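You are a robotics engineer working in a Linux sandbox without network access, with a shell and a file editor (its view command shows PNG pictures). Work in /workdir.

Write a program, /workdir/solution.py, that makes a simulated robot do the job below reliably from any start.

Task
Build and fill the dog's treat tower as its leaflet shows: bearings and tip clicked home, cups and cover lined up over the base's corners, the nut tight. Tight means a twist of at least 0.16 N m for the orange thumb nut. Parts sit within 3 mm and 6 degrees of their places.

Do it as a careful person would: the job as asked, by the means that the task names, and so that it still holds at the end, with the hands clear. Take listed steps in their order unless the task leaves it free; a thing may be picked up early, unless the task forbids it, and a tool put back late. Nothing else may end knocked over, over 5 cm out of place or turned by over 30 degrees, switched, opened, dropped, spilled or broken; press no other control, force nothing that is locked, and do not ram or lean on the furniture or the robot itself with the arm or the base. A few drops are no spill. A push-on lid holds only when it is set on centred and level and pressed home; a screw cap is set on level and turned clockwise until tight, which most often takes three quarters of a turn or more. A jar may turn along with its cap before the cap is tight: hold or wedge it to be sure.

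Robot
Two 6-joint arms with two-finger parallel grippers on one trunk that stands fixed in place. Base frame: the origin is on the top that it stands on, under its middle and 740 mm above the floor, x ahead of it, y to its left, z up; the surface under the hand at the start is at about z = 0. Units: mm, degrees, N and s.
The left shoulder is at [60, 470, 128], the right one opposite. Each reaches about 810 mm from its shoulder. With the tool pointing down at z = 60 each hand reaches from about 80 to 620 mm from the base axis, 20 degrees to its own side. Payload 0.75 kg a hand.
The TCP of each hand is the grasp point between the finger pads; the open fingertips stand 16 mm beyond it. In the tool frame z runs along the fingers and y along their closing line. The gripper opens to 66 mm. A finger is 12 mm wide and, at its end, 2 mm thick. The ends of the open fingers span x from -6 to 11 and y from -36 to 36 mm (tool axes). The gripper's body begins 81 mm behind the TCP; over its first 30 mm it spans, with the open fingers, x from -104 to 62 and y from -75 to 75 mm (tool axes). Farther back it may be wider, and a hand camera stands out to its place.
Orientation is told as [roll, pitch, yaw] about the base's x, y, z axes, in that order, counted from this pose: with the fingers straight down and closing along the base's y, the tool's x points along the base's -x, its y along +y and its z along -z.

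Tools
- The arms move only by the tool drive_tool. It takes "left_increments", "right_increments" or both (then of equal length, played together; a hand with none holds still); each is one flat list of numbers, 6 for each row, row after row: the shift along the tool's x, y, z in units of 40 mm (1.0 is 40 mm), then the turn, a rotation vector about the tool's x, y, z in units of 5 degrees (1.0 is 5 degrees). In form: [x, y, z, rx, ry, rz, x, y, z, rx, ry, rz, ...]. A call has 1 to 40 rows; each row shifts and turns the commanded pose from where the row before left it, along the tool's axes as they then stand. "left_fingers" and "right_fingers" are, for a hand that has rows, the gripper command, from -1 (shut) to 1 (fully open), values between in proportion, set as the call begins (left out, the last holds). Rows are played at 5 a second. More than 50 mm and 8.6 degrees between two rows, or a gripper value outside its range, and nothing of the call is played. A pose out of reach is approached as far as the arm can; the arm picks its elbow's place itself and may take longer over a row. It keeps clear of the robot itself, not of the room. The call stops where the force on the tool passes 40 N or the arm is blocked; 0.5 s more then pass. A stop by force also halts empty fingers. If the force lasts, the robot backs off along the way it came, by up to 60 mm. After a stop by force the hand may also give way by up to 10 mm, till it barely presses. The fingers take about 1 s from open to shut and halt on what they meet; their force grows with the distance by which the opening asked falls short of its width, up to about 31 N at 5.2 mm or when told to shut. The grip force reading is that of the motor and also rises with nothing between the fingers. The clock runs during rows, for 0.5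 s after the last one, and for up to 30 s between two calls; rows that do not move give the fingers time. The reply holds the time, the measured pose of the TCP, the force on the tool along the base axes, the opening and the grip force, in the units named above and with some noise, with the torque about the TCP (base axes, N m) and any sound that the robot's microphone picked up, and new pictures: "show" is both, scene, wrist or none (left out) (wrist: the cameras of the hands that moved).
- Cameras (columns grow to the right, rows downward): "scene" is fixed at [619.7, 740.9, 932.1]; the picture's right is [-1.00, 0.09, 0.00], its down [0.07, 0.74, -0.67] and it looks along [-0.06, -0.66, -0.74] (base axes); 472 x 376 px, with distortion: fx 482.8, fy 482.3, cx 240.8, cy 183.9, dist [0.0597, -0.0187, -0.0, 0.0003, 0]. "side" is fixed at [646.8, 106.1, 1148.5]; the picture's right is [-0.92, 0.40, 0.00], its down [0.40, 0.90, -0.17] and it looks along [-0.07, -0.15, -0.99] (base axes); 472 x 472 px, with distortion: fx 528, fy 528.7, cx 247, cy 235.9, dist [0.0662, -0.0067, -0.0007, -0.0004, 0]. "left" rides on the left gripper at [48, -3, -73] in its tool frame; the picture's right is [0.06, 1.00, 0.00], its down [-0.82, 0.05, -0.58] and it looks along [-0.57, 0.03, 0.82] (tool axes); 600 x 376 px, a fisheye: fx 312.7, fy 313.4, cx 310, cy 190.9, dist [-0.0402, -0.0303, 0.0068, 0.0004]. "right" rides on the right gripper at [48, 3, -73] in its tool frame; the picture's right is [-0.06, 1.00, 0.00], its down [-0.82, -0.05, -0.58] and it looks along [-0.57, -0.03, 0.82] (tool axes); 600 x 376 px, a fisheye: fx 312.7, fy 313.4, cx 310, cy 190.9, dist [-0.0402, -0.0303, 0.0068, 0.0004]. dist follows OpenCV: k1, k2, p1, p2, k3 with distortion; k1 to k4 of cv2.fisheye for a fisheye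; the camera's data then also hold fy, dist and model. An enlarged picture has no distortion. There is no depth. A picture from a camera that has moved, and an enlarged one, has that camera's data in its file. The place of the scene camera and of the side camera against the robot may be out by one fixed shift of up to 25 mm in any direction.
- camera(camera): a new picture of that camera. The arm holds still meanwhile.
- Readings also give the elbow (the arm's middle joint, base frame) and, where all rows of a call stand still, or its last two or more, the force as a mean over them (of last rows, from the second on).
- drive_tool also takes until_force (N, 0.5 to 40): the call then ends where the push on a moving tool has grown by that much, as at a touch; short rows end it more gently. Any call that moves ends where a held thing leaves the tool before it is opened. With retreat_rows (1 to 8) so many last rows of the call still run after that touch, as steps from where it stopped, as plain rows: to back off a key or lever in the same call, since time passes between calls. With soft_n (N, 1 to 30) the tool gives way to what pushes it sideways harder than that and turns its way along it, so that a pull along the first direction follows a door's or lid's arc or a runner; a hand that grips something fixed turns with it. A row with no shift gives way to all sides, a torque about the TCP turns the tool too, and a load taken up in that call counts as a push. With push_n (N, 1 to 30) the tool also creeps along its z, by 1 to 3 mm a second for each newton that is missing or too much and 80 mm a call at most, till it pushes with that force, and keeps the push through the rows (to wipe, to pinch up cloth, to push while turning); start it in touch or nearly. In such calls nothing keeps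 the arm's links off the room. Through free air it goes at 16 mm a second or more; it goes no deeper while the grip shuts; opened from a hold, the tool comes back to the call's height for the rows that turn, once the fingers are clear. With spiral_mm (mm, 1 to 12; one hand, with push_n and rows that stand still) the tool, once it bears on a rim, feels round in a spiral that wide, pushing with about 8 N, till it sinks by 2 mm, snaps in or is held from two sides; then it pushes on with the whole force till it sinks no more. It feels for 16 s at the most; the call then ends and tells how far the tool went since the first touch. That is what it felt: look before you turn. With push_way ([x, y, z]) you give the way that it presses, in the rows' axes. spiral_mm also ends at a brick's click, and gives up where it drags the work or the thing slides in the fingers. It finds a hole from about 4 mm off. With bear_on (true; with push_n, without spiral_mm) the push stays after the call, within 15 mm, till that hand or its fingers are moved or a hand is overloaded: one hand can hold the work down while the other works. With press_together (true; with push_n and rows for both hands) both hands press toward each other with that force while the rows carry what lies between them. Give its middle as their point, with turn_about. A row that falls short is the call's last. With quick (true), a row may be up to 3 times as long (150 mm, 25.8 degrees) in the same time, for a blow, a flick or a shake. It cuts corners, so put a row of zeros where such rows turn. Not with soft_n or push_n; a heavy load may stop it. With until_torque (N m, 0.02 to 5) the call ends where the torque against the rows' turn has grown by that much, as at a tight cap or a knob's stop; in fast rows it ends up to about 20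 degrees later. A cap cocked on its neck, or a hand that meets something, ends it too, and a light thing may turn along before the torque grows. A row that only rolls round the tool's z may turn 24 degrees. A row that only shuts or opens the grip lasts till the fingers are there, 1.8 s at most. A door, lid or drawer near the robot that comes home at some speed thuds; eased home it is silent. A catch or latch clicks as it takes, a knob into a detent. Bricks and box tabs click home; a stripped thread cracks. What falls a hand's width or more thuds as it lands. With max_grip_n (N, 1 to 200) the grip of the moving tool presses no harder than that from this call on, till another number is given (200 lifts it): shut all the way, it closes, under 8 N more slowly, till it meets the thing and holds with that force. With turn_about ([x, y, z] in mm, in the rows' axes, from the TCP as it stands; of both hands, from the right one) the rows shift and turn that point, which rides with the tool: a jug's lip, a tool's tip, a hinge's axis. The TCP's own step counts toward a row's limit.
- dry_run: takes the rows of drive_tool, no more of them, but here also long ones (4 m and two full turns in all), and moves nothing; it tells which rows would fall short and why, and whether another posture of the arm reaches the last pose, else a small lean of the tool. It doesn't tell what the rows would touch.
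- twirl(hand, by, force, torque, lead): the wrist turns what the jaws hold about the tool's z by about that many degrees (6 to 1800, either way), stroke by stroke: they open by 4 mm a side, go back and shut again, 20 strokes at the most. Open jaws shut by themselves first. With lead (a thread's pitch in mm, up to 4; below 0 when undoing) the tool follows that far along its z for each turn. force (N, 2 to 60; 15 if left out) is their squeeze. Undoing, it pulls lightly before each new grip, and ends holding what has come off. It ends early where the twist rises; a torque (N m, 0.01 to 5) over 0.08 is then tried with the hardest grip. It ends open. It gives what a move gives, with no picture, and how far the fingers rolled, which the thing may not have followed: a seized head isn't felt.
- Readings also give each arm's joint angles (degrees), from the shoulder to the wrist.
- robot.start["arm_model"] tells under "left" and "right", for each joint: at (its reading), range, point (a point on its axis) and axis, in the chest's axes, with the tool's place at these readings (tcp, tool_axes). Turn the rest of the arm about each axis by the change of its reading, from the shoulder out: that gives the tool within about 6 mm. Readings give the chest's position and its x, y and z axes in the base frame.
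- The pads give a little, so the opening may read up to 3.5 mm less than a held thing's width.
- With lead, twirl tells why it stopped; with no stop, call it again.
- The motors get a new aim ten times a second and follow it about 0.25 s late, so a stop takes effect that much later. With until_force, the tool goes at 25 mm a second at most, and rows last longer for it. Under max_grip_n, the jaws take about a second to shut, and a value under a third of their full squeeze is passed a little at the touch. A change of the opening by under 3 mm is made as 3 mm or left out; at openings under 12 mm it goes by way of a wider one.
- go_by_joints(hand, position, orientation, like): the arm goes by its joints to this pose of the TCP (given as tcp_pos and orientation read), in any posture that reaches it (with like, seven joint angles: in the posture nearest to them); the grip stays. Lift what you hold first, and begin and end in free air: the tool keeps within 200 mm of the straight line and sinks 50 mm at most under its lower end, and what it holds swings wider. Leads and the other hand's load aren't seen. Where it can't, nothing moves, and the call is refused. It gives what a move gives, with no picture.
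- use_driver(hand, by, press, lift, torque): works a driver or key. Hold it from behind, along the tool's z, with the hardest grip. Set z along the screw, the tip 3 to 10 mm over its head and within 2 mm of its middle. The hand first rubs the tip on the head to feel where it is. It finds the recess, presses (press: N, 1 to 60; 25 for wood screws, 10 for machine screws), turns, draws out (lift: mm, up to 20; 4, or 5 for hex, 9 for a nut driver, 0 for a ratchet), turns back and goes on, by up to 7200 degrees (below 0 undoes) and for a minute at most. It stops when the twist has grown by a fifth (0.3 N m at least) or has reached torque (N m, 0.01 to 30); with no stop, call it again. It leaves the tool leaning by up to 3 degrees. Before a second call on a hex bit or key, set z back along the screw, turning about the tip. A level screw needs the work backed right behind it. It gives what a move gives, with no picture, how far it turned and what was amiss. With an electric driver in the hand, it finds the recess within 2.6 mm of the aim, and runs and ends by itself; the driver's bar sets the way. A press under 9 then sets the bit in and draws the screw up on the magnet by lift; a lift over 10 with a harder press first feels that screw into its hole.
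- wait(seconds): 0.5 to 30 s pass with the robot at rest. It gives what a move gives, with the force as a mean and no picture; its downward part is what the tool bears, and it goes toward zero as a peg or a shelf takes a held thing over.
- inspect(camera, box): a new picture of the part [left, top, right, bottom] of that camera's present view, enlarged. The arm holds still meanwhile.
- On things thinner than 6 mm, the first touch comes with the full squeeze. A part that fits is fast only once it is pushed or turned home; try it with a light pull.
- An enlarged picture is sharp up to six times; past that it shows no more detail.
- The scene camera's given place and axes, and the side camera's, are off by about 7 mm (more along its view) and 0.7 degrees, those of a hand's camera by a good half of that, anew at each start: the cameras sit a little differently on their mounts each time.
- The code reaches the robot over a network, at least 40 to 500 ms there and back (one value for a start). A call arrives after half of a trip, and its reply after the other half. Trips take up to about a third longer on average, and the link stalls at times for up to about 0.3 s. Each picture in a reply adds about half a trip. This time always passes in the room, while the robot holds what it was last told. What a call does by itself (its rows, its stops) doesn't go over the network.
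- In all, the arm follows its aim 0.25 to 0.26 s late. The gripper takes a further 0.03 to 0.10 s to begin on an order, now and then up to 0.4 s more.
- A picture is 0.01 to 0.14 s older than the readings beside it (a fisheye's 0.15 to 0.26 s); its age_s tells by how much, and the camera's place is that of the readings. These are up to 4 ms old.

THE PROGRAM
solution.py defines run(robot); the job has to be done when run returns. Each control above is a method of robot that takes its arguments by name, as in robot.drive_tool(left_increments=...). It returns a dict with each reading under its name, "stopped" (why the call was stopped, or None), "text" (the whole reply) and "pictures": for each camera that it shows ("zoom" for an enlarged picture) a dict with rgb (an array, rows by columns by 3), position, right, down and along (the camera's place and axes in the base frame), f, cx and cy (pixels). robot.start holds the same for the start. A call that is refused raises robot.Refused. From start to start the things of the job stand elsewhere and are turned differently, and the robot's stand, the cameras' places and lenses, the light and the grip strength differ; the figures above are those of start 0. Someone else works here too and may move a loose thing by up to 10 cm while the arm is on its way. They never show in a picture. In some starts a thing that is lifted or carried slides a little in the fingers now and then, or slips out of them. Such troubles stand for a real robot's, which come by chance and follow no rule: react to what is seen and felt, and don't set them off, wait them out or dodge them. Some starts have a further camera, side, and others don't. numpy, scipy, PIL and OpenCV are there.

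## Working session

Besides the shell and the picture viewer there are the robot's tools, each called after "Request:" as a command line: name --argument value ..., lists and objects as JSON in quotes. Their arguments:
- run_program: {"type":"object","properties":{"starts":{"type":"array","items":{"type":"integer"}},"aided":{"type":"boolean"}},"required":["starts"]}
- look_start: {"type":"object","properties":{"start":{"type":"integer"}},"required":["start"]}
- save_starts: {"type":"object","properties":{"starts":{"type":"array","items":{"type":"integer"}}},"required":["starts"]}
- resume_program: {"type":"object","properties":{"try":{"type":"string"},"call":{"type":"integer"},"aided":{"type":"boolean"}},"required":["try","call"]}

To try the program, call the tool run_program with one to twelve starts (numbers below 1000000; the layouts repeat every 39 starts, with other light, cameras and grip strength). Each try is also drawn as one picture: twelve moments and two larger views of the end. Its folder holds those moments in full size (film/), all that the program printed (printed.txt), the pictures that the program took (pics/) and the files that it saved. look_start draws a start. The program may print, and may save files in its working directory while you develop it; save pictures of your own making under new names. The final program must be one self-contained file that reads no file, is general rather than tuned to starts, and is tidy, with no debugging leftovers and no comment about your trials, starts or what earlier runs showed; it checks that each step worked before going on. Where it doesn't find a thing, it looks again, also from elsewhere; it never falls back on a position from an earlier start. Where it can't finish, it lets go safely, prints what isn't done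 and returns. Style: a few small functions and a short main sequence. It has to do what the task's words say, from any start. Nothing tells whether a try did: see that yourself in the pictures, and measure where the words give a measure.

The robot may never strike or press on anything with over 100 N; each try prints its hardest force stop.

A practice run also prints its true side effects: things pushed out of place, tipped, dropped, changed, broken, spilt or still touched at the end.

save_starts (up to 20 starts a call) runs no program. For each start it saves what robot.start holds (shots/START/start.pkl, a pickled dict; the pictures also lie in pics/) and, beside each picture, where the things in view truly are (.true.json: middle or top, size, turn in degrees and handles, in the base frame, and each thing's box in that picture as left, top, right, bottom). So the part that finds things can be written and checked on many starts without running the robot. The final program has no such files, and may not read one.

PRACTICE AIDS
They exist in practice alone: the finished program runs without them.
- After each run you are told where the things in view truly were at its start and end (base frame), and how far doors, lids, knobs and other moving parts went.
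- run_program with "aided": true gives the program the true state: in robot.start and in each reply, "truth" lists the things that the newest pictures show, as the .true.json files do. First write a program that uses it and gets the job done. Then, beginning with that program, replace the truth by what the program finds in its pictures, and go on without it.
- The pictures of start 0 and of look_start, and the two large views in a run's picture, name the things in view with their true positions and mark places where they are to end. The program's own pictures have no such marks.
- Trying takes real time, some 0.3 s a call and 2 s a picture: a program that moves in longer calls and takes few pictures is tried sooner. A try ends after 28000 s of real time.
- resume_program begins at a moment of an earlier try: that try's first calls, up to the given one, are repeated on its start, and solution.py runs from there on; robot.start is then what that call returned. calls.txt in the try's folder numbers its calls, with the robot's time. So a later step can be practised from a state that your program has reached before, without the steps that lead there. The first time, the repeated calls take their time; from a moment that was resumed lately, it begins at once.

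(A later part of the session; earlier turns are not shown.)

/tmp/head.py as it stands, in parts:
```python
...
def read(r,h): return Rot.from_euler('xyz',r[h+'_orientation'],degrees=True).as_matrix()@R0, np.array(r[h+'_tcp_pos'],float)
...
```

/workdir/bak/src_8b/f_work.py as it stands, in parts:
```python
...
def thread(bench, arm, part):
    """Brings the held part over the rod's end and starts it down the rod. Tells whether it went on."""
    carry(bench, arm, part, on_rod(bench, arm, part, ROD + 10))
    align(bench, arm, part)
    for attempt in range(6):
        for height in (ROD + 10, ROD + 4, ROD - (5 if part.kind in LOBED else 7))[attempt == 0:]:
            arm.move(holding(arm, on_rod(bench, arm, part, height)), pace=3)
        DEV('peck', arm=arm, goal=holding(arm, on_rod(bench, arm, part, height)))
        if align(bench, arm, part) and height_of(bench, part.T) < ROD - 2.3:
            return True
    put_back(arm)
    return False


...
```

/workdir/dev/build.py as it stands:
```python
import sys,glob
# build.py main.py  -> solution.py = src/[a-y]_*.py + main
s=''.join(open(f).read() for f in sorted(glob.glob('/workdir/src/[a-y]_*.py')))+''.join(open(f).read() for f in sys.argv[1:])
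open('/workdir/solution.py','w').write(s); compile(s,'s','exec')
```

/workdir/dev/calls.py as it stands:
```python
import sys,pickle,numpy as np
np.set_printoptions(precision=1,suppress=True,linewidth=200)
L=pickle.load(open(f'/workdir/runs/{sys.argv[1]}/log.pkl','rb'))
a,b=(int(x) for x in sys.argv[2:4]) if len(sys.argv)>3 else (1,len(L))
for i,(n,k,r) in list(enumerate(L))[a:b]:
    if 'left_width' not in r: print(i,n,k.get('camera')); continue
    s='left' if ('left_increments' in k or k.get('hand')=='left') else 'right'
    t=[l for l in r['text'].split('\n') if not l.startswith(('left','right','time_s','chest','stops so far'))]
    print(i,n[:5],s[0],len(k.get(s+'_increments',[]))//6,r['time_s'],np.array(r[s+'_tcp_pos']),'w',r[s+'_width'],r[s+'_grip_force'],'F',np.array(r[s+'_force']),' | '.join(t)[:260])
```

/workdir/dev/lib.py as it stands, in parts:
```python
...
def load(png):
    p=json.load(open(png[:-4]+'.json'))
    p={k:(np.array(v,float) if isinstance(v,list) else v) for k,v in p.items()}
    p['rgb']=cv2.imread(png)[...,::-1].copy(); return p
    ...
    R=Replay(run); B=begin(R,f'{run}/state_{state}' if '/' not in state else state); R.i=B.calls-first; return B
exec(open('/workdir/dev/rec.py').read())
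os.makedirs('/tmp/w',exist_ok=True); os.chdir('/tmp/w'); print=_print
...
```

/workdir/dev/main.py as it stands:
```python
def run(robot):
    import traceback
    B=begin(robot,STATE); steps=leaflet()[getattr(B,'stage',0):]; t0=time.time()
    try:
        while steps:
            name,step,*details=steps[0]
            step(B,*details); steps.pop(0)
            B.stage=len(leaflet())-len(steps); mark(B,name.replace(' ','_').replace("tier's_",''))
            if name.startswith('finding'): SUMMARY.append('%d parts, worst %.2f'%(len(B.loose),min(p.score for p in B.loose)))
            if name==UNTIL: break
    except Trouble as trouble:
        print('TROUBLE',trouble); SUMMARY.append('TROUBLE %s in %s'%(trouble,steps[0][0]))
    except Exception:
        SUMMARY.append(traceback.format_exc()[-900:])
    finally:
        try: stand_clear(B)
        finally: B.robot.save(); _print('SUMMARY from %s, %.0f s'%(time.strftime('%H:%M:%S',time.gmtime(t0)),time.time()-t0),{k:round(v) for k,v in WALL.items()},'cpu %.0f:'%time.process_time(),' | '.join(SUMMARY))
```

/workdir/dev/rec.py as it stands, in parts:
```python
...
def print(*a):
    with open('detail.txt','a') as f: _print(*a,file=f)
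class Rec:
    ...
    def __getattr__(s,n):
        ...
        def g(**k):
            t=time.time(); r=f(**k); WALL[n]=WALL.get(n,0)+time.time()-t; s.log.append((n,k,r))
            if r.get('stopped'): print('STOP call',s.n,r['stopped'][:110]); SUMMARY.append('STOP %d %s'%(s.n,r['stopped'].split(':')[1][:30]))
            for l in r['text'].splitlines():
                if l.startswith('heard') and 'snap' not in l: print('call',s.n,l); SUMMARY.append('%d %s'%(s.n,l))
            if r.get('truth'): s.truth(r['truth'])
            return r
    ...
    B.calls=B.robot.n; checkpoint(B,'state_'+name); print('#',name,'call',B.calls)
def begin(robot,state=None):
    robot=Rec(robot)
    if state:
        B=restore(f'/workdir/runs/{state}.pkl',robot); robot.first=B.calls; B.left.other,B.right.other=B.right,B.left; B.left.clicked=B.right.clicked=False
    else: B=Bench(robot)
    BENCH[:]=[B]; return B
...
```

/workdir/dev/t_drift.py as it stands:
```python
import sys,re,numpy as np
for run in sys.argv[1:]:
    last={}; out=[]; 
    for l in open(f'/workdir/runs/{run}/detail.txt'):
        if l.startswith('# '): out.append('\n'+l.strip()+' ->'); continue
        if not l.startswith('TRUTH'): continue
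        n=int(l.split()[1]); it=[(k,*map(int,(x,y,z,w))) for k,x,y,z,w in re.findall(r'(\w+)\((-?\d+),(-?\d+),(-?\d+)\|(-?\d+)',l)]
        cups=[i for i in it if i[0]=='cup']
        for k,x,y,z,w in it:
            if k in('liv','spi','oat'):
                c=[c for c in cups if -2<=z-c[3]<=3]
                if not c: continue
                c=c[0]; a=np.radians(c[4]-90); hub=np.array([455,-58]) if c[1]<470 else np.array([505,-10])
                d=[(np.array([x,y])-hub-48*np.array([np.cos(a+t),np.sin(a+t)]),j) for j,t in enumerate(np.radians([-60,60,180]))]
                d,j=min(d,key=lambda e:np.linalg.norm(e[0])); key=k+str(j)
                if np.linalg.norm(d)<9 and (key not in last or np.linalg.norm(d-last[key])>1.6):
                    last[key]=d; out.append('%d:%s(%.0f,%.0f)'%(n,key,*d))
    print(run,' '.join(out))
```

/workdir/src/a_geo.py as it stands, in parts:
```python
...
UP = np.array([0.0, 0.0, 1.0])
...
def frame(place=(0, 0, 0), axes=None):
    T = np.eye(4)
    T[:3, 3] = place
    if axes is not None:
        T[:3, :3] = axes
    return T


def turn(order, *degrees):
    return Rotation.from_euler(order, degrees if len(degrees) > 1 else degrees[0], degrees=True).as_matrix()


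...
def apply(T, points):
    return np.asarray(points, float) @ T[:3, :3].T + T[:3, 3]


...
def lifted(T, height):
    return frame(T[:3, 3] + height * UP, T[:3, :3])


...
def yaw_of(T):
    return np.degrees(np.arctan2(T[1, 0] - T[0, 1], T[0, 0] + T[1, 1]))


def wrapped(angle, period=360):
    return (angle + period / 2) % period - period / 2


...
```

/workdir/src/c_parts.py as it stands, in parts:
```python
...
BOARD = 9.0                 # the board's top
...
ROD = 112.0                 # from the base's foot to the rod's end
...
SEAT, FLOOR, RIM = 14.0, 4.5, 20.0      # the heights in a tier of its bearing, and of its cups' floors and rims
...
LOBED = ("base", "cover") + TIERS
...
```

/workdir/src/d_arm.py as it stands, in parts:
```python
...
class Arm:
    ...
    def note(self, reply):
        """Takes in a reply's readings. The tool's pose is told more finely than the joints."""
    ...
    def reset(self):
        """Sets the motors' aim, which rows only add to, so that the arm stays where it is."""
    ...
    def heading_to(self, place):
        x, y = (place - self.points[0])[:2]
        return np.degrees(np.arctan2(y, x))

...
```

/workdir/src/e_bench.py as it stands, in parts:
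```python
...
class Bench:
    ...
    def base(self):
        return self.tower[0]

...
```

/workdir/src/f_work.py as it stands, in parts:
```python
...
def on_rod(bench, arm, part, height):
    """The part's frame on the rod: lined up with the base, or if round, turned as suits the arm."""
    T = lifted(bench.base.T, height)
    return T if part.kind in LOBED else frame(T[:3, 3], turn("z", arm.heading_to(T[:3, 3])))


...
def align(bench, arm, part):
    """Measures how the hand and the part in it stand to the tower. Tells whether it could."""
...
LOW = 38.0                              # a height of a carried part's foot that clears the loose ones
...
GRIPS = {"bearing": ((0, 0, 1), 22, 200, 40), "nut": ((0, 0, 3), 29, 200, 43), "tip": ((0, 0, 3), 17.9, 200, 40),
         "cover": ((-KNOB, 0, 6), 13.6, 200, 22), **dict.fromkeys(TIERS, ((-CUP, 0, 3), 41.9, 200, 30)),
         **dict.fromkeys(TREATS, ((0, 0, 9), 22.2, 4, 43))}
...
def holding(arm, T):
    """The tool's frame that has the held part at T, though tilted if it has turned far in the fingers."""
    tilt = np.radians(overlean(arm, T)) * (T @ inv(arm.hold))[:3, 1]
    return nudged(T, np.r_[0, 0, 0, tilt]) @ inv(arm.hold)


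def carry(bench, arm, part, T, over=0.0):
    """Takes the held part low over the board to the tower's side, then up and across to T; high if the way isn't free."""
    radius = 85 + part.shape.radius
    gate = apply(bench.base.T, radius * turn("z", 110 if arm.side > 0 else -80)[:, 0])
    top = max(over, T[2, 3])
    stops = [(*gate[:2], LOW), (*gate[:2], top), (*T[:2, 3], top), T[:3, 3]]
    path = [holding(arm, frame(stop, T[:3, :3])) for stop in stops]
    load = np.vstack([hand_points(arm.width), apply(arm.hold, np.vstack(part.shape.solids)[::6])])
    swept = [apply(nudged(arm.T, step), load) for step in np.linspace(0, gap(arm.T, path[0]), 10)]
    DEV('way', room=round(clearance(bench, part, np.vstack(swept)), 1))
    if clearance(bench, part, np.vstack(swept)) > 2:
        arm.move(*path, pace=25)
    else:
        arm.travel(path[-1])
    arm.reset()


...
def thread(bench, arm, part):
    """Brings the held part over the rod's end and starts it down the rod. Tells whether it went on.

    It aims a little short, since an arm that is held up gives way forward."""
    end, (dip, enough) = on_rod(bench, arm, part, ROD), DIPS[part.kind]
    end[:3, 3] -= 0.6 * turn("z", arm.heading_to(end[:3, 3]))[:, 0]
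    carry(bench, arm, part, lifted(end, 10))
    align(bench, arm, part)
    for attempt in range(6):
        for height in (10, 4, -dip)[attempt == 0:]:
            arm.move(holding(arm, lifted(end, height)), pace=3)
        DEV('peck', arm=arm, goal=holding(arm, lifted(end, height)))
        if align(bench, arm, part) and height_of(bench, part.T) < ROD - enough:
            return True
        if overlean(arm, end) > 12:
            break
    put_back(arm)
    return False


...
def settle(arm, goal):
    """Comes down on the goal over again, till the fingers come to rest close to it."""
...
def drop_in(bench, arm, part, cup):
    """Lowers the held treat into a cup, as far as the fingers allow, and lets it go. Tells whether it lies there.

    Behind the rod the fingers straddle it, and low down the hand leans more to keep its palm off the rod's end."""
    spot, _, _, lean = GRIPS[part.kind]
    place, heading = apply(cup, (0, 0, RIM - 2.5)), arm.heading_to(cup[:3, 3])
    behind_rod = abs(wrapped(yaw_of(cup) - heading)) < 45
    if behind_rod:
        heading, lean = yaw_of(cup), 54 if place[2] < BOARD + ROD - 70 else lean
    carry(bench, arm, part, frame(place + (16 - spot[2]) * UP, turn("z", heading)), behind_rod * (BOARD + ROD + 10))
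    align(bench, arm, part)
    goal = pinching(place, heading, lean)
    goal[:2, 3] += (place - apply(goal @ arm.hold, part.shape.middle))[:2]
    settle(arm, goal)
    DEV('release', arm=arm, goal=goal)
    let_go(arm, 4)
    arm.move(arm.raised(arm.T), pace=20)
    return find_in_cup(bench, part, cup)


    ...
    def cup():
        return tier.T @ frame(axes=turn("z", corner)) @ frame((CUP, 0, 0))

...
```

```bash
cd /workdir && grep -v "^TRUTH" runs/046_start2019/detail.txt | grep -A9 "# cover" | cut -c1-190; echo; grep -v "^TRUTH" runs/046_start2102/detail.txt | grep -B4 -A8 "^BIND" | cut -c1-190; echo;  grep -v "^TRUTH" runs/046_start2103/detail.txt | grep -B3 -A5 "^BIND" | cut -c1-190; echo; grep -v "^TRUTH" runs/046_start2105/detail.txt | grep -B4 -A12 "^STOP" | cut -c1-190; python3 dev/t_drift.py 046_start2104 046_start2101 | cut -c1-300
```

```text
# cover call 586
d063 sight nut 0.73 [0.71 0.01 2.48 0.   0.   0.  ]
way {'room': np.float64(15.6)}
d064 align nut [0.8  0.48] [-0.12  0.61  0.29 -0.29  0.28 -0.  ] at [  0.12   1.61 121.24] cams [-0.3  0.3 -0.8] [-0.4  0.2  0.4]
peck off [ 0.15 -0.13 -0.55] w 28.2 F [ 1.3 -2.1  1.8] 
d065 align nut [0.78 0.47] [ 0.05  0.   -0.25 -0.13 -0.1  -0.  ] at [ -0.34   0.35 103.91] cams [-0.1  0.1 -1. ] [-0.5  0.4  0.6]
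d066 align nut [0.62 0.49] [-0.14  0.05 -1.47  0.12  0.15  0.  ] at [-0.14  0.05 93.53] cams [ 0.1 -0.3 -0.4] [-1.4  0.8 -1.2]
twist h 93.5 -48 0.08 w 26.9
twist h 93.3 -48 0.07 w 28.9
twist h 93.0 -48 0.09 w 26.9

way {'room': np.float64(12.1)}
d021 align yellow [0.48 0.52] [-0.05 -1.04 -1.24  0.1   0.08  0.12] at [ -3.02  -0.45 122.55] cams [ 0.3 -0.6 -1.7] [ 0.5 -0.8 -1.5]
peck off [0.19 0.7  0.14] w 40.8 F [1.1 1.7 0.9] 
d022 align yellow [0.48 0.54] [-0.19  0.21  0.19  0.08  0.06 -0.05] at [ -0.27   0.37 106.46] cams [ 0.3 -0.6 -1.5] [-0.2  0.2 -1.3]
BIND off [0.08 1.91 7.69] w 40.8 F [-4.1 -2.6 13. ] 
d023 align yellow [0.49 0.52] [ 0.56 -1.43  4.65  2.52 -5.31 -1.28] at [ 0.5   0.57 85.73] cams [ 0.  -0.6 -1.1] [ 0.1 -0.5 -1.2]
BIND off [0.05 0.64 6.22] w 40.8 F [-5.6 -6.4  5.2] 
d024 align yellow [0.55 0.53] [ 0.49 -0.16  2.44  1.87 -2.61 -0.68] at [ 0.01  0.54 84.87] cams [ 0.1 -0.5 -1. ] [-0.1  0.1 -0.8]
BIND off [0.35 0.67 8.87] w 40.8 F [-7.9 -7.1  5.6] 
d025 align yellow [0.68 0.58] [ 0.2   0.14  0.13  0.12 -0.22 -0.01] at [-0.42  0.2  84.61] cams [ 0.3 -0.7 -1.1] [ 0.1  0.  -0.8]
d026 align yellow [0.64 0.6 ] [-0.27 -0.03  0.01  0.   -0.    0.02] at [-0.27  0.37 85.59] cams [ 0.3 -0.7 -1.2] [-0.2 -0.  -0.8]
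d027 align yellow [0.37 0.39] [ 0.18 -0.12 -0.34  0.11  0.11 -0.03] at [ 0.18 -0.12 32.66] cams [ 0.7 -1.8 -0.6] [ 0.6  0.3 -0.5]
yaws {'yaws': array([-0.58, -0.03]), 'h': np.float64(32.7)}
# yellow_tier call 287
d028 sight bearing 1.00 [1.24 0.38 2.25 0.   0.   0.  ]
way {'room': np.float64(31.2)}
d029 align bearing [1.   0.39] [ 0.17 -0.23 -0.9   0.31  0.9   0.  ] at [ -0.8    0.74 119.9 ] cams [ 0.2 -0.7 -1.3] [ 0.9 -0.5 -1.4]

d040 align pink [0.56 0.47] [ 0.24  0.32 -1.14 -0.03 -0.08  1.09] at [ -2.73  -1.57 120.8 ] cams [ 0.7 -0.  -1.2] [ 0.2 -0.7 -1.3]
peck off [0.6  1.12 2.22] w 41.0 F [-1.5 -1.2  5.4] 
d041 align pink [0.64 0.47] [-0.11  0.11 -0.31  0.37 -0.1   0.01] at [ -0.18   0.08 106.57] cams [ 0.6 -0.  -1. ] [-0.2 -0.  -1.6]
BIND off [0.33 1.82 7.58] w 41.0 F [-4.7 -4.2 13.5] 
d042 align pink [0.24 0.28] [-0.26 -1.1   3.12  2.47 -2.76 -1.47] at [ 0.12  0.49 83.05] cams [ 0.7 -0.3 -1.5] [-0.2 -0.1 -0.9]
d043 align pink [0.67 0.52] [-0.16 -1.41  0.29 -1.81  1.27 -1.52] at [ 0.48  0.33 85.37] cams [ 0.8 -0.2 -1.8] [-0.1 -0.1 -0.9]
d044 align pink [0.61 0.53] [ 0.03  0.2  -0.71 -0.1   0.08  0.18] at [ 0.28  0.05 58.11] cams [ 0.9 -0.4 -1.3] [-0.2 -0.1 -1.3]
d045 align pink [0.67 0.76] [ 0.22 -0.02  0.25  0.07 -0.02 -0.16] at [ 0.22 -0.02 54.25] cams [ 0.9 -0.2 -0.2] [-0.3  0.   0.5]
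yaws {'yaws': array([-0.15, -1.09, -0.16]), 'h': np.float64(54.3)}

way {'room': np.float64(12.9)}
d002 align teal [0.71 0.49] [ 1.54  1.5  -0.44 -0.02 -0.17  0.52] at [ -1.46   2.89 118.11] cams [-0.3 -0.2 -1.3] [ 0.9  0.7 -1.4]
peck off [ 0.27  0.2  -0.6 ] w 41.0 F [1.6 2.2 1.9] 
d003 align teal [0.75 0.49] [ 0.16  0.28 -0.27 -0.08  0.    0.04] at [ -0.1   -0.28 105.44] cams [-0.1  0.  -1. ] [ 0.2  0.3 -1.7]
STOP call 84 stopped in row 5 (right hand): the held thing left the tool; the commanded pose is now the measured one
d004 align teal [0.82 0.83] [ 0.2  -0.11 -3.36  0.06  0.12  0.36] at [ 0.2  -0.11 11.64] cams [-0.2 -0.9 -1.3] [-0.2  0.2 -0.9]
yaws {'yaws': array([0.36]), 'h': np.float64(11.6)}
# teal_tier call 96
d005 sight bearing 1.00 [-0.61  0.13  2.57  0.    0.    0.  ]
way {'room': np.float64(31.4)}
d006 align bearing [1.   0.35] [ 0.97 -0.51  0.91  0.29  0.27 -0.  ] at [  0.1    0.71 128.61] cams [ 0.6 -0.5  0. ] [-0.2 -0.1 -0.6]
peck off [ 0.13  0.3  -0.81] w 20.8 F [ 0.6 -1.5  1.5] 
d007 align bearing [1.   0.38] [ 0.77  0.09 -0.25 -0.62  0.12  0.  ] at [  0.51   0.82 103.64] cams [ 0.4  0.5 -0. ] [-0.8 -0.2 -1.1]
push10 off [-0.57 -1.27  1.  ] w 13.8 F [ 1.8 -2.   8.8] 
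push15 off [-0.71 -1.17  0.9 ] w 13.8 F [ 2.9 -3.6 13.8] 
push20 off [-0.8  -0.84  0.56] w 13.8 F [ 2.9 -3.6 17.1] 
push25 off [-1.07 -0.83 -0.33] w 13.8 F [ 1.4 -1.3 24.3] heard: snap
046_start2104 
# finding_the_parts call 46 -> 
# teal_tier call 95 -> 
# teal_bearing call 144 -> 164:liv0(-2,3) 187:liv1(-0,-1) 208:liv2(-1,-0) 
# liver_treats call 219 -> 
# yellow_tier call 265 -> 
# yellow_bearing call 311 -> 327:spi0(-1,2) 330:spi0(2,1) 353:spi1(-1,0) 373:spi2(-1,-0) 
# spinach_treats call 384 -> 
# pink_tier call 428 -> 
# pink_bearing call 472 -> 491:oat0(-2,-1) 513:oat1(-1,0) 534:oat2(-1,1) 
# oat_treats call 545 -> 
# cover call 604 -> 751:oat2(1,1) 756:oat0(-0,-0) 
# nut call 861 -> 
# tip call 904 ->
046_start2101 
# finding_the_parts call 54 -> 
# teal_tier call 110 -> 
# teal_bearing call 157 -> 177:liv0(-0,-1) 198:liv1(-1,-1) 220:liv2(0,1) 
# liver_treats call 231 -> 
# yellow_tier call 277 -> 
# yellow_bearing call 324 -> 341:spi0(-0,-0) 362:spi1(-0,0) 383:spi2(0,-0) 
# spinach_treats call 394 -> 
# pink_tier call 438 -> 
# pink_bearing call 482 -> 503:oat0(-0,-4) 525:oat1(-1,0) 546:oat2(0,-0) 
# oat_treats call 557 -> 
# cover call 600 -> 648:oat0(2,-3) 669:oat1(1,1) 828:oat1(-1,2) 
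# nut call 863 -> 
# tip call 906 ->
```

```bash
cd /workdir && for r in runs/044_* runs/045_* runs/046_*; do python3 - $r <<'E'
import sys,re,os,numpy as np
f=sys.argv[1]+'/detail.txt'
if os.path.exists(f):
    L=[l for l in open(f) if not l.startswith('TRUTH')]; out=[]; n=0
    for i,l in enumerate(L):
        if l.startswith('release'):
            off=np.array(re.findall(r'\[([^\]]*)\]',L[i-1])[0].split(),float); F=np.array(re.findall(r'\[([^\]]*)\]',L[i-1])[1].split(),float)
            lies=np.array(re.findall(r'\[([^\]]*)\]',L[i+1])[1].split(),float); tilt=np.array(re.findall(r'\[([^\]]*)\]',l)[0].split(),float)
            out.append('%s%.1f(d%s t%.0f z%.1f)'%('*' if n%3==0 else '',np.hypot(*lies),l.split()[2],np.hypot(*tilt),off[2])); n+=1
    print(f[9:-11],' '.join(out))
E
done; python3 dev/calls.py 045_start2019 588 604 | cut -c1-150; grep -v TRUTH runs/046_start2101/detail.txt | grep -A6 "sight oat" | head -8 | cut -c1-200;  grep -v TRUTH runs/046_start2104/detail.txt | grep -A6 "sight liver" | head -8| cut -c1-200
```

```text
start1030 *1.0(d4.7 t12 z-0.1) 1.2(d4.4 t2 z0.1) 1.1(d5.2 t2 z0.8) *1.4(d3.0 t5 z-0.1) 1.2(d2.5 t4 z-0.6) 0.8(d4.4 t3 z0.4) *0.3(d2.4 t5 z-0.4) 0.4(d4.1 t3 z-0.0) 0.4(d3.1 t4 z-0.0)
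start2003 *0.9(d4.7 t10 z-0.7) 1.1(d4.8 t3 z0.3) 0.9(d4.5 t3 z-0.2) *1.3(d3.9 t4 z-1.1) 0.2(d3.9 t3 z0.8) 0.6(d6.7 t3 z0.4) *0.4(d1.9 t7 z-1.8) 0.7(d5.0 t3 z-0.5) 1.1(d5.9 t4 z-1.0)
start2011 *2.7(d5.1 t9 z-0.0) 0.4(d4.9 t3 z-0.1) 0.6(d3.9 t4 z-0.7) *1.0(d1.7 t6 z-1.5) 0.9(d4.1 t4 z-0.3) 0.1(d1.9 t4 z-1.5) *2.0(d3.3 t7 z-0.6) 0.5(d5.4 t5 z-0.8) 0.9(d3.0 t5 z-0.4)
start2013 *1.2(d2.6 t8 z-1.7) 0.9(d5.0 t2 z0.0) 0.6(d3.7 t3 z-0.3) *1.3(d3.7 t3 z-0.2) 1.3(d3.6 t1 z-0.4) 0.9(d4.6 t2 z-0.1) *0.8(d2.7 t4 z-1.3) 0.2(d5.2 t3 z-1.0) 0.4(d4.0 t4 z-0.1)
start2017 *1.1(d5.2 t9 z-0.7) 1.0(d4.4 t1 z-0.4) 0.9(d3.9 t2 z-0.2) *1.4(d5.1 t1 z-0.2) 0.5(d4.4 t1 z-0.7) 1.2(d4.6 t3 z-0.1) *0.9(d6.2 t22 z-0.7) 0.4(d5.5 t3 z-0.4) 0.8(d6.0 t5 z-0.2)
start2019 *1.1(d2.6 t9 z-1.1) 1.4(d4.8 t3 z0.4) 0.6(d4.1 t3 z0.2) *1.4(d3.0 t3 z-1.4) 1.6(d4.3 t3 z-0.4) 1.4(d4.6 t3 z-0.2) *0.6(d4.6 t6 z-1.2) 0.9(d2.6 t4 z-1.9) 0.9(d3.4 t5 z-0.5)
start2020 *1.3(d5.3 t12 z-0.7) 0.7(d6.1 t2 z-0.0) 0.4(d8.5 t2 z0.6) *0.8(d4.8 t6 z-1.1) 1.5(d5.3 t3 z-0.3) 0.7(d6.2 t3 z-0.2) *0.5(d6.3 t4 z-0.1) 1.1(d4.5 t2 z-0.9) 0.9(d5.3 t2 z-0.0)
start2032 *2.8(d5.4 t10 z0.5) 0.7(d5.3 t2 z-0.7) 0.5(d4.5 t3 z0.1) *0.8(d3.2 t2 z-0.6) 1.1(d4.1 t2 z-0.9) 1.2(d4.6 t2 z0.0) *0.7(d4.5 t5 z1.2) 0.4(d4.5 t2 z-0.2) 0.4(d3.2 t3 z-0.4)
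start2011 *0.3(d3.9 t10 z-1.1) 1.4(d5.7 t2 z-0.2) 0.8(d6.5 t4 z1.0) *1.8(d5.1 t1 z-0.3) 0.6(d4.7 t4 z-0.7) 0.6(d4.8 t3 z-0.5) *0.5(d4.2 t7 z-1.0) 0.7(d2.8 t0 z-0.1) 1.0(d4.5 t5 z0.1)
start2013 *0.9(d4.3 t9 z-1.4) 0.1(d2.1 t2 z-0.7) 0.8(d3.4 t3 z-0.4) *1.1(d3.5 t2 z-0.9) 0.4(d4.3 t1 z0.1) 1.3(d6.0 t2 z0.1) *0.6(d2.7 t3 z-0.8) 0.3(d2.5 t1 z-0.7) 0.2(d4.0 t5 z0.1)
start2017 
start2019 *1.6(d4.8 t13 z-0.4) 1.0(d5.0 t3 z-0.5) 0.2(d4.2 t3 z0.2) *1.7(d4.6 t2 z0.4) 0.5(d2.5 t3 z-1.6) 0.5(d3.6 t2 z-1.3) *0.4(d4.5 t4 z-0.5) 0.4(d2.5 t4 z-1.0) 0.1(d1.5 t4 z-0.7)
start2017 *1.3(d5.3 t9 z-0.6) 0.6(d5.9 t2 z-0.2) 0.6(d3.8 t2 z-0.8) *0.8(d4.7 t2 z-0.7) 0.6(d5.0 t2 z-0.2) 1.2(d4.0 t2 z-0.7) *2.4(d7.9 t4 z1.1) 0.7(d6.0 t1 z-0.3) 0.1(d4.5 t4 z-1.1)
start2019 *0.3(d4.0 t9 z-1.8) 1.5(d3.7 t3 z-0.3) 0.4(d3.7 t3 z0.1) *1.0(d2.6 t2 z-1.2) 0.9(d5.2 t3 z-0.6) 0.1(d3.3 t2 z-0.6) *1.4(d4.3 t5 z-0.7) 0.7(d4.3 t3 z-1.2) 0.5(d1.8 t4 z-0.9)
start2101 *2.5(d6.0 t10 z-0.9) 1.6(d6.1 t1 z-0.7) 0.6(d5.0 t3 z-1.6) *1.1(d4.0 t1 z-0.7) 0.6(d5.9 t1 z-0.2) 0.8(d6.0 t2 z0.6) *4.5(d6.1 t5 z-0.7) 0.6(d4.5 t1 z-0.7) 0.8(d5.4 t3 z-0.8)
start2102 *0.8(d4.5 t10 z-0.4) 1.2(d5.2 t1 z-0.8) 0.2(d0.6 t2 z-1.7) *1.7(d2.2 t6 z-0.5) 1.3(d2.8 t1 z-1.0) 0.6(d4.6 t3 z-0.7) *0.3(d2.3 t3 z-1.4) 0.6(d5.3 t2 z-0.3) 1.5(d4.2 t4 z0.5)
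start2103 *2.8(d4.9 t9 z-0.8) 0.7(d5.1 t1 z-0.9) 0.4(d4.7 t2 z-0.6) *2.5(d4.0 t4 z-1.4) 0.9(d5.0 t1 z0.4) 0.4(d5.4 t3 z-0.3) *2.2(d6.0 t6 z0.6) 0.7(d5.9 t3 z-0.7) 1.2(d7.6 t4 z0.1)
start2104 *2.8(d6.1 t12 z-0.2) 1.4(d5.0 t2 z-0.8) 1.5(d4.6 t1 z-0.5) *2.2(d4.8 t1 z-0.4) 1.0(d5.5 t3 z0.1) 0.8(d5.8 t4 z-0.6) *2.3(d5.1 t7 z-0.3) 0.7(d5.0 t2 z-0.7) 0.3(d5.2 t4 z-0.8)
start2105 *3.4(d5.9 t11 z-0.8) 1.2(d5.4 t3 z-0.9) 0.2(d5.4 t2 z-0.8) *1.0(d4.6 t2 z-0.9) 1.0(d6.7 t3 z0.0) 0.9(d6.3 t3 z-0.0) *1.1(d7.2 t4 z-1.1) 0.6(d5.8 t2 z-1.0) 0.4(d6.9 t3 z-1.0)
start2106 *0.6(d6.8 t9 z0.6) 0.8(d5.9 t1 z-0.8) 0.4(d5.6 t3 z-0.4) *2.5(d4.1 t4 z-0.5) 1.4(d4.3 t2 z-0.6) 0.9(d4.5 t3 z-0.6) *1.1(d5.8 t7 z-0.3) 1.3(d5.0 t3 z-0.5) 0.6(d6.0 t1 z-0.1)
588 inspect left
589 inspect right
590 drive l 2 808.9 [452.9 150.3 200.4] w 42.8 0.1 F [-0.4  0.3 -0.9] 
591 drive l 15 812.7 [610.  105.8  67.9] w 42.8 0.2 F [-3.   1.5  0.9] 
592 go_by l 0 813.5 [609.3 105.3  66.7] w 42.8 0.1 F [ 0.7 -1.4 -0.6] 
593 inspect left
594 drive l 15 817.4 [558.4 140.2 154.2] w 42.8 0.0 F [-7.2  5.2 -2.9] 
595 camera left
596 drive l 3 818.8 [559.  139.8 158.1] w 42.8 0.0 F [ 0.4 -0.2  0.3] 
597 drive l 15 822.4 [597.9  43.5  87. ] w 42.8 0.0 F [ 1.7 -0.7 12.2] 
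598 go_by l 0 823.2 [598.2  43.4  87.5] w 42.8 0.0 F [ 1.1 -0.9  1.3] 
599 inspect left
600 drive l 13 826.6 [606.4  39.1  88.3] w 42.8 0.1 F [-4.4  4.9 26.5] 
601 drive l 15 830.2 [607.2  39.   90.4] w 0.0 23.1 F [ 4.2 -2.9  1.1] 
602 drive l 4 831.6 [611.2  44.8  89.9] w 42.8 0.1 F [ 3.6 -1.8 -0.3] 
603 drive l 6 833.5 [602.3  51.3  78.1] w 42.8 0.1 F [-0.6  3.1  4.2] 
d050 sight oat 0.42 [-2.72 -1.42  3.66  0.    0.    0.  ]
way {'room': np.float64(34.7)}
d051 align oat [0.37 0.54] [ 0.74 -0.07  2.48 -4.98  1.71  0.  ] at [ 24.03 -42.23  79.04] cams [0.5 0.4 0.4] [ 0.1  0.9 -0.3]
settle off [-0.51 -1.05 -0.49] w 21.2 F [ 0.6 -0.7  1.6] 
settle off [ 1.41  0.9  -0.77] w 21.2 F [ 1.2 -1.   1.5] 
settle off [-0.64 -0.54 -0.9 ] w 21.2 F [ 1.3 -0.5  2.5] 
settle off [-1.05 -0.14 -2.52] w 21.2 F [-2.4  1.9  0.9] 
--
d010 sight liver 0.50 [-1.18 -0.39  3.08  0.    0.    0.  ]
way {'room': np.float64(13.3)}
d011 align liver [0.28 0.53] [ 0.82  0.21  1.79 -2.18  3.13 -0.  ] at [ 25.1  -41.43  38.15] cams [ 1.6 -0.8  0.8] [-0.1 -0.1 -1. ]
settle off [-0.58  0.44 -1.3 ] w 21.5 F [ 1.1 -0.5  1.3] 
settle off [-0.8  -0.6  -1.09] w 21.5 F [ 1.  -1.1  1.9] 
settle off [ 1.34 -0.19 -0.72] w 21.5 F [ 0.9 -0.3  1.1] 
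settle off [ 0.09 -0.01 -0.19] w 21.5 F [ 1.2 -0.3  1.3] 
--
```

```bash
cd /workdir && python3 - <<'E'
import glob,re,os,pickle,numpy as np
np.set_printoptions(precision=2,suppress=True,linewidth=170)
D={}
for f in sorted(glob.glob('runs/04[456]*/detail.txt')):
    L=[l for l in open(f) if not l.startswith('TRUTH')]; n=0
    moves=[]
    lp=f.replace('detail.txt','log.pkl')
    if os.path.exists(lp):
        G=pickle.load(open(lp,'rb')); last=None
        for nm,k,r in G:
            if 'left_increments' in k:
                if 'left_fingers' in k and last is not None and 18<last['left_width']<23 and 23<r['left_width']<28 and r['left_tcp_pos'][1]<100: moves.append(np.array(r['left_tcp_pos'])-last['left_tcp_pos'])
                last=r
    for i,l in enumerate(L):
        if l.startswith('release'):
            br=lambda s,k:np.array(re.findall(r'\[([^\]]*)\]',s)[k].split(),float)
            j=i
            while ' align ' not in L[j]: j-=1
            a=np.radians(-60 if n%3==0 else -45); R=np.array([[np.cos(a),np.sin(a)],[-np.sin(a),np.cos(a)]])
            mv=moves[n][:2] if len(moves)==9 else np.full(2,np.nan)
            D.setdefault(n,[]).append(np.r_[R@br(L[i+1],1),R@br(L[i-1],0)[:2],R@br(l,0),R@br(L[j],1)[:2],R@mv,float(l.split()[2]),br(L[j],0)])
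            n+=1
print('lies(along,across) settle(2) tilt(2) holdfix(2) releasemove(2) drop scores')
for n,v in D.items(): v=np.array(v); print(n,len(v),'mean',np.nanmean(v,0),'\n      sd ',np.nanstd(v,0))
for grp in ((0,),(3,6),(1,2,4,5,7,8)):
    v=np.vstack([D[n] for n in grp]); v=v[~np.isnan(v).any(1)]
    print(grp,'corr along',np.corrcoef(v.T)[0],'\n    corr across',np.corrcoef(v.T)[1])
E
```

```text
lies(along,across) settle(2) tilt(2) holdfix(2) releasemove(2) drop scores
0 19 mean [ 0.21 -0.71 -0.04  0.03 -9.62  1.66 -0.19  0.44  0.02 -0.17  4.85  0.33  0.43] 
      sd  [1.37 0.94 0.37 0.35 1.21 2.16 0.57 0.38 0.18 0.19 1.05 0.07 0.04]
1 19 mean [ 0.32 -0.8  -0.    0.11  2.16  0.37 -1.47  0.36 -0.16 -0.07  4.99  0.8   0.33] 
      sd  [0.51 0.38 0.33 0.38 0.54 0.53 1.54 0.55 0.44 0.25 0.91 0.05 0.04]
2 19 mean [ 0.08 -0.35 -0.05  0.03  2.49  0.78 -1.61  0.4   0.    0.12  4.52  0.82  0.42] 
      sd  [0.38 0.46 0.32 0.39 0.58 0.6  0.8  0.31 0.34 0.21 1.49 0.03 0.03]
3 19 mean [ 0.63 -0.39  0.11 -0.04  1.28  1.69  0.17  0.8  -0.01 -0.32  3.82  0.36  0.48] 
      sd  [0.88 0.96 0.4  0.27 1.27 2.58 0.73 0.45 0.1  0.52 0.97 0.08 0.05]
4 19 mean [ 0.17 -0.87  0.12 -0.1   2.2   0.86 -0.17  0.18 -0.24 -0.21  4.43  0.82  0.31] 
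      sd  [0.3  0.36 0.2  0.43 0.89 0.88 1.25 0.59 0.53 0.16 1.07 0.04 0.04]
5 19 mean [ 0.02 -0.56  0.02 -0.08  2.49  0.93 -1.21  0.63 -0.21  0.07  4.84  0.81  0.43] 
      sd  [0.52 0.42 0.39 0.36 0.53 0.95 0.77 0.31 0.11 0.43 1.15 0.05 0.02]
6 19 mean [ 0.5  -0.53  0.05 -0.19 -1.61  4.27 -0.82  0.1  -0.28 -0.15  4.63  0.27  0.44] 
      sd  [1.17 0.82 0.37 0.32 5.19 1.92 1.12 0.58 0.35 0.21 1.71 0.05 0.09]
7 19 mean [-0.39 -0.06  0.1  -0.06  1.71  1.04 -0.47  0.17 -0.27  0.15  4.55  0.64  0.38] 
      sd  [0.38 0.42 0.32 0.34 1.83 0.93 1.5  0.82 0.3  0.58 1.13 0.11 0.05]
8 19 mean [-0.21 -0.13  0.04 -0.02  2.2   2.2  -1.26  0.75 -0.26 -0.07  4.5   0.64  0.47] 
      sd  [0.45 0.57 0.25 0.39 2.04 1.57 1.16 0.42 0.41 0.21 1.59 0.08 0.07]
(0,) corr along [ 1.   -0.33  0.1  -0.11  0.63 -0.57 -0.63 -0.63  0.29  0.17 -0.4   0.34 -0.86] 
    corr across [-0.33  1.    0.26 -0.66  0.12 -0.42 -0.51  0.44  0.56  0.08  0.13  0.28 -0.09]
(3, 6) corr along [ 1.   -0.11  0.51 -0.66 -0.21  0.27  0.35  0.25  0.19  0.3   0.39  0.01  0.37] 
    corr across [-0.11  1.   -0.03  0.52  0.07 -0.38  0.44  0.12 -0.15  0.29 -0.1  -0.17 -0.27]
(1, 2, 4, 5, 7, 8) corr along [ 1.   -0.3   0.48  0.    0.02  0.08 -0.26  0.1  -0.06 -0.13  0.07  0.1   0.1 ] 
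    corr across [-0.3   1.    0.18  0.46  0.03  0.27  0.15 -0.19  0.1  -0.19 -0.33 -0.39  0.23]
```

```bash
cd /workdir && python3 - <<'E'
import cv2,numpy as np
ims=[]
for r,a in (('046_start2101',51),('046_start2104',11)):
    A=cv2.imread('runs/%s/d%03d_align.jpg'%(r,a)); B=cv2.imread('runs/%s/d%03d_cup.jpg'%(r,a+1))
    ims.append([cv2.resize(A[:A.shape[0]//2],(700,350)),cv2.resize(B,(700,350))])
cv2.imwrite('/tmp/a.png',np.vstack([np.hstack(i) for i in ims]))
E
```

```text
(no output)
```

View /tmp/a.png

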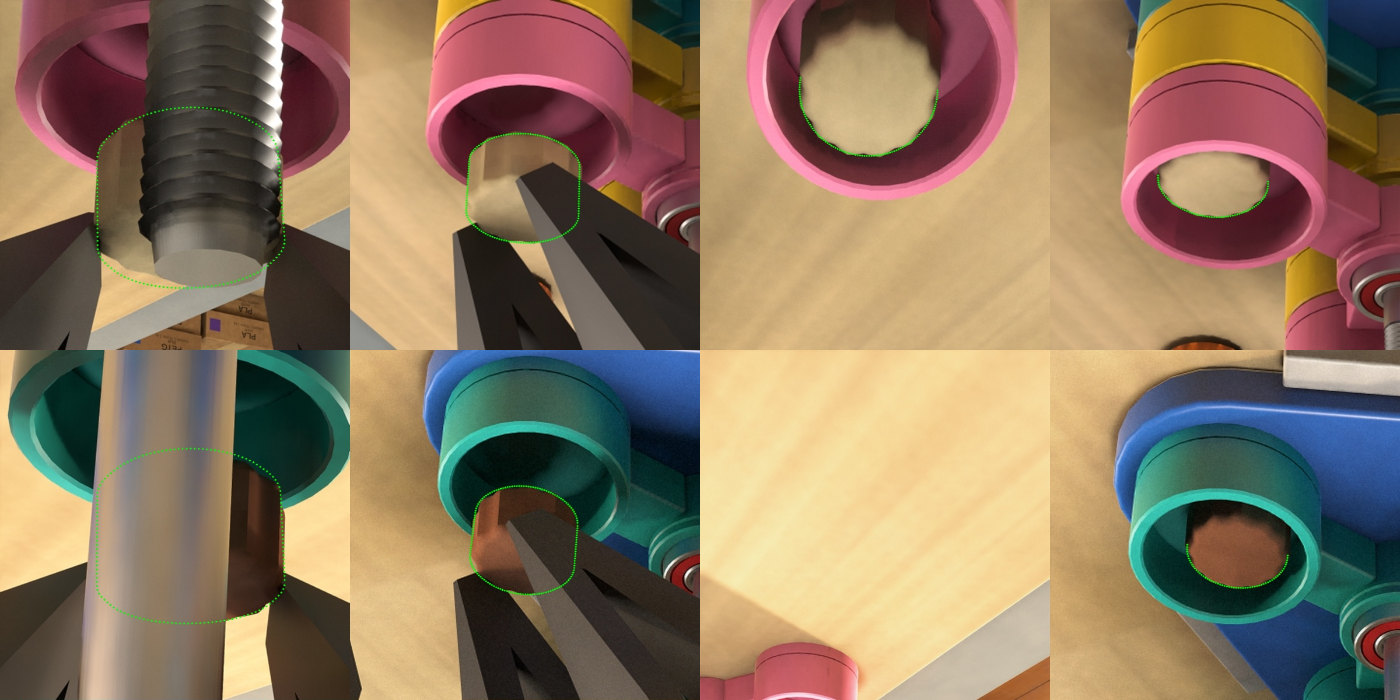

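```bash
cd /workdir && python3 - <<'E'
p='src/f_work.py'; s=open(p).read()
def rep(a,b):
    global s
    assert s.count(a)==1,a
    s=s.replace(a,b)
rep('''    """The part's frame on the rod: lined up with the base, or if round, turned as suits the arm."""
    T = lifted(bench.base.T, height)
    return T if part.kind in LOBED else frame(T[:3, 3], turn("z", arm.heading_to(T[:3, 3])))
''','''    """Where to aim a part on the rod: lined up with the base, or if round, turned as suits the arm.

    The aim is a little short, since an arm that is held up at a shoulder of the rod gives way forward."""
    T, ahead = lifted(bench.base.T, height), turn("z", arm.heading_to(bench.base.middle))
    return frame(T[:3, 3] - 0.6 * ahead[:, 0], T[:3, :3] if part.kind in LOBED else ahead)
''')
rep('''Tells whether it went on.

    It aims a little short, since an arm that is held up gives way forward."""''','''Tells whether it went on."""''')
rep('''    end[:3, 3] -= 0.6 * turn("z", arm.heading_to(end[:3, 3]))[:, 0]
''','')
rep('''def carry(bench, arm, part, T, over=0.0):''','''def carry(bench, arm, part, T):''')
rep('''    radius = 85 + part.shape.radius
    gate = apply(bench.base.T, radius * turn("z", 110 if arm.side > 0 else -80)[:, 0])
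    top = max(over, T[2, 3])
    stops = [(*gate[:2], LOW), (*gate[:2], top), (*T[:2, 3], top), T[:3, 3]]
    path = [holding(arm, frame(stop, T[:3, :3])) for stop in stops]
''','''    gate = apply(bench.base.T, (85 + part.shape.radius) * turn("z", 110 if arm.side > 0 else -80)[:, 0])
    path = [holding(arm, frame(stop, T[:3, :3])) for stop in ((*gate[:2], LOW), (*gate[:2], T[2, 3]), T[:3, 3])]
''')
rep('''    Behind the rod the fingers straddle it, and low down the hand leans more to keep its palm off the rod's end."""
    spot, _, _, lean = GRIPS[part.kind]
    place, heading = apply(cup, (0, 0, RIM - 2.5)), arm.heading_to(cup[:3, 3])
    behind_rod = abs(wrapped(yaw_of(cup) - heading)) < 45
    if behind_rod:
        heading, lean = yaw_of(cup), 54 if place[2] < BOARD + ROD - 70 else lean
    carry(bench, arm, part, frame(place + (16 - spot[2]) * UP, turn("z", heading)), behind_rod * (BOARD + ROD + 10))
    align(bench, arm, part)
''','''    Behind the rod the fingers come down astride it, and low down the hand leans more to keep its palm off the rod's end."""
    place = apply(cup, (0, 0, RIM - 2.5))
    heading, lean, height = arm.heading_to(place), GRIPS[part.kind][3], place[2] + 7
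    if abs(wrapped(yaw_of(cup) - heading)) < 45:
        heading, lean, height = yaw_of(cup), 54 if place[2] < BOARD + ROD - 70 else lean, BOARD + ROD + 10
    carry(bench, arm, part, frame((*place[:2], height), turn("z", heading)))
    align(bench, arm, part)
''')
open(p,'w').write(s)
p='dev/rec.py'; s=open(p).read()
rep("s.log.append((n,k,r))","s.log.append((n,k,{a:b for a,b in r.items() if a not in ('pictures','truth')}))")
rep("B.left.clicked=B.right.clicked=False","B.left.clicked=B.right.clicked=False; SYNC(B,robot)")
rep("def begin(robot,state=None):","def SYNC(B,robot): pass\ndef begin(robot,state=None):")
open(p,'w').write(s)
E
cat > /tmp/x.py <<'E'
STATE='045_start2019/state_cover'
def SYNC(B,robot):
    for a in B.arms: a.note(robot.start); a.reset()
E
python3 dev/build.py dev/rec.py dev/main.py /tmp/x.py; sed -n 590,596p runs/045_start2019/calls.txt | cut -c1-120
```

```text
590 808.9 s drive_tool
591 812.7 s drive_tool
592 813.5 s go_by_joints
593 813.6 s inspect
594 817.4 s drive_tool
595 817.5 s camera
596 818.8 s drive_tool
```

Request:
resume_program --try "045_start2019" --call 594 --aided true

```text
start 2019: the program ran to its end; ended at 1343 s after 318 calls; force stops 0; side effects: none; picture: runs/047_start2019/film.png
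truly, at the start (base frame, mm): cup tier middle [601.0, -170.0, 19.0], turned 90.0 degrees; liver treat middle [625.0, 195.0, 17.0], turned 90.0 degrees; liver treat middle [570.0, 255.0, 17.0], turned 140.0 degrees; liver treat middle [515.0, 315.0, 17.0], turned -170.0 degrees; cup tier middle [455.0, -315.0, 19.0], turned 90.0 degrees; spinach treat middle [570.0, 195.0, 17.0], turned 115.0 degrees; spinach treat middle [515.0, 255.0, 17.0], turned 165.0 degrees; spinach treat middle [625.0, 315.0, 17.0], turned -145.0 degrees; cup tier middle [601.0, -315.0, 19.0], turned 90.0 degrees; oat treat middle [515.0, 195.0, 17.0], turned 140.0 degrees; oat treat middle [625.0, 255.0, 17.0], turned -170.0 degrees; oat treat middle [570.0, 315.0, 17.0], turned -120.0 degrees; treat tower cover middle [455.0, -170.0, 17.0], turned 90.0 degrees; skate bearing middle [430.0, 180.0, 19.0], turned 90.0 degrees; skate bearing middle [430.0, 240.0, 19.0], turned 90.0 degrees; skate bearing middle [430.0, 300.0, 19.0], turned 90.0 degrees
truly, at the end (base frame, mm): cup tier middle [493.0, -8.0, 31.0], turned 89.0 degrees; liver treat middle [525.0, -49.0, 32.0], turned 58.0 degrees; liver treat middle [530.0, 32.0, 32.0], turned 139.0 degrees; liver treat middle [457.0, -8.0, 32.0], turned -166.0 degrees; cup tier middle [493.0, -9.0, 52.0], turned 89.0 degrees; spinach treat middle [529.0, -50.0, 53.0], turned 99.0 degrees; spinach treat middle [528.0, 33.0, 53.0], turned 179.0 degrees; spinach treat middle [456.0, -7.0, 53.0], turned -168.0 degrees; cup tier middle [493.0, -9.0, 73.0], turned 90.0 degrees; oat treat middle [529.0, -49.0, 74.0], turned 138.0 degrees; oat treat middle [528.0, 33.0, 74.0], turned 174.0 degrees; oat treat middle [457.0, -10.0, 74.0], turned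 -128.0 degrees; treat tower cover middle [493.0, -9.0, 92.0], turned 91.0 degrees; skate bearing middle [505.0, -9.0, 39.0], turned 119.0 degrees; skate bearing middle [505.0, -9.0, 60.0], turned 115.0 degrees; skate bearing middle [505.0, -9.0, 81.0], turned 103.0 degrees
SUMMARY from 09:00:43, 1068 s {'go_by_joints': 28, 'drive_tool': 960, 'inspect': 66, 'camera': 1} cpu 16: found [596.63  40.55   8.83]
```

```bash
cd /workdir && grep -v "^TRUTH" runs/047_start2019/detail.txt | grep -v "^twist" | head -12 | cut -c1-190;  grep "^TRUTH" runs/047_start2019/detail.txt | head -4 | cut -c1-260; grep "^twist" runs/047_start2019/detail.txt | tail -8 | awk '{printf "%s ",$5}'; grep -E "holds|clicked|yaws" runs/047_start2019/detail.txt
```

```text
d001 sight nut 0.01 [23.66  2.15  0.36  0.    0.    0.  ]
found {'at': array([596.63,  40.55,   8.83]), 'score': 0.35212523642142435}
d003 sight nut 0.71 [-0.52  0.97  1.46  0.    0.    0.  ]
way {'room': np.float64(-2.4)}
d004 align nut [0.73 0.47] [ 0.2   0.15 -0.68 -0.01  0.48  0.  ] at [ -1.76  -0.64 119.3 ] cams [ 0.2 -0.  -1.1] [-0.4  0.3 -0.2]
peck off [-0.05 -0.14 -2.84] w 26.9 F [ 2.9 -2.1  2.2] 
d005 align nut [0.72 0.45] [ 0.1  -0.3   0.05 -0.43 -0.59 -0.  ] at [ -0.37  -0.05 102.01] cams [-0.2 -0.  -1. ] [-0.8  0.8  0. ]
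d006 align nut [0.64 0.45] [ 0.23 -0.11 -1.35 -0.    0.27 -0.  ] at [ 0.23 -0.11 93.65] cams [ 0.3 -0.1 -0.6] [-0.6  0.6 -0.5]
d007 align nut [0.67 0.62] [ 0.19 -0.12 -2.23 -0.19  0.08  0.  ] at [ 0.19 -0.12 92.77] cams [-0.6 -0.1 -1.1] [-0.9  0.1 -0.2]
d008 align nut [0.64 0.64] [ 0.27  0.03 -0.11 -0.06  0.01 -0.  ] at [ 0.27  0.03 91.89] cams [-0.5  0.3 -1.1] [-0.9  0.3  0.2]
d009 align nut [0.68 0.65] [ 0.2  -0.08 -1.06 -0.14  0.02  0.  ] at [ 0.2  -0.08 90.94] cams [-0.6  0.3 -0.8] [-1.1  0.3  0. ]
d010 align nut [0.65 0.64] [ 0.24  0.05 -1.93 -0.09  0.06 -0.  ] at [ 0.24  0.05 90.07] cams [-0.6  0.2 -1. ] [-1.   0.1  0.3]
TRUTH 590 cup(492,-9,31|90) liv(456,-9,32|-166) liv(527,-51,32|58) liv(529,31,32|140) cup(492,-9,52|89) spi(456,-8,53|-168) spi(529,-51,53|100) spi(528,32,53|180) cup(492,-10,73|91) oat(456,-10,74|-128) oat(529,-50,74|138) oat(528,33,74|174) tre(492,-10,92|91)
TRUTH 614 cup(492,-9,31|90) liv(456,-9,32|-166) liv(527,-51,32|58) liv(529,32,32|140) cup(492,-9,52|89) spi(456,-8,53|-168) spi(529,-51,53|100) spi(528,32,53|180) cup(492,-10,73|91) oat(456,-10,74|-128) oat(529,-50,74|138) oat(528,33,74|174) tre(492,-10,92|91)
TRUTH 622 cup(492,-9,31|90) liv(456,-8,32|-166) liv(526,-51,32|58) liv(529,32,32|140) cup(492,-9,52|89) spi(455,-8,53|-168) spi(529,-50,53|100) spi(527,32,53|180) cup(492,-9,73|91) oat(456,-10,74|-128) oat(528,-50,74|138) oat(527,33,74|174) tre(492,-9,92|91)
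TRUTH 623 cup(492,-9,31|90) liv(456,-9,32|-166) liv(526,-51,32|58) liv(529,32,32|140) cup(492,-9,52|89) spi(455,-8,53|-168) spi(529,-50,53|100) spi(527,32,53|180) cup(492,-9,73|91) oat(456,-10,74|-128) oat(528,-50,74|138) oat(528,33,74|174) tre(492,-9,92|91)
0.11 0.07 0.05 0.06 0.13 0.17 0.28 0.44 yaws {'yaws': array([-0.5 , -0.7 ,  0.39,  0.76]), 'h': np.float64(75.3)}
the nut holds a twist of 0.35 N m
the tip has clicked home at 102.2 mm
yaws {'yaws': array([-0.53, -0.8 ,  0.51,  0.93]), 'h': np.float64(75.4)}
```

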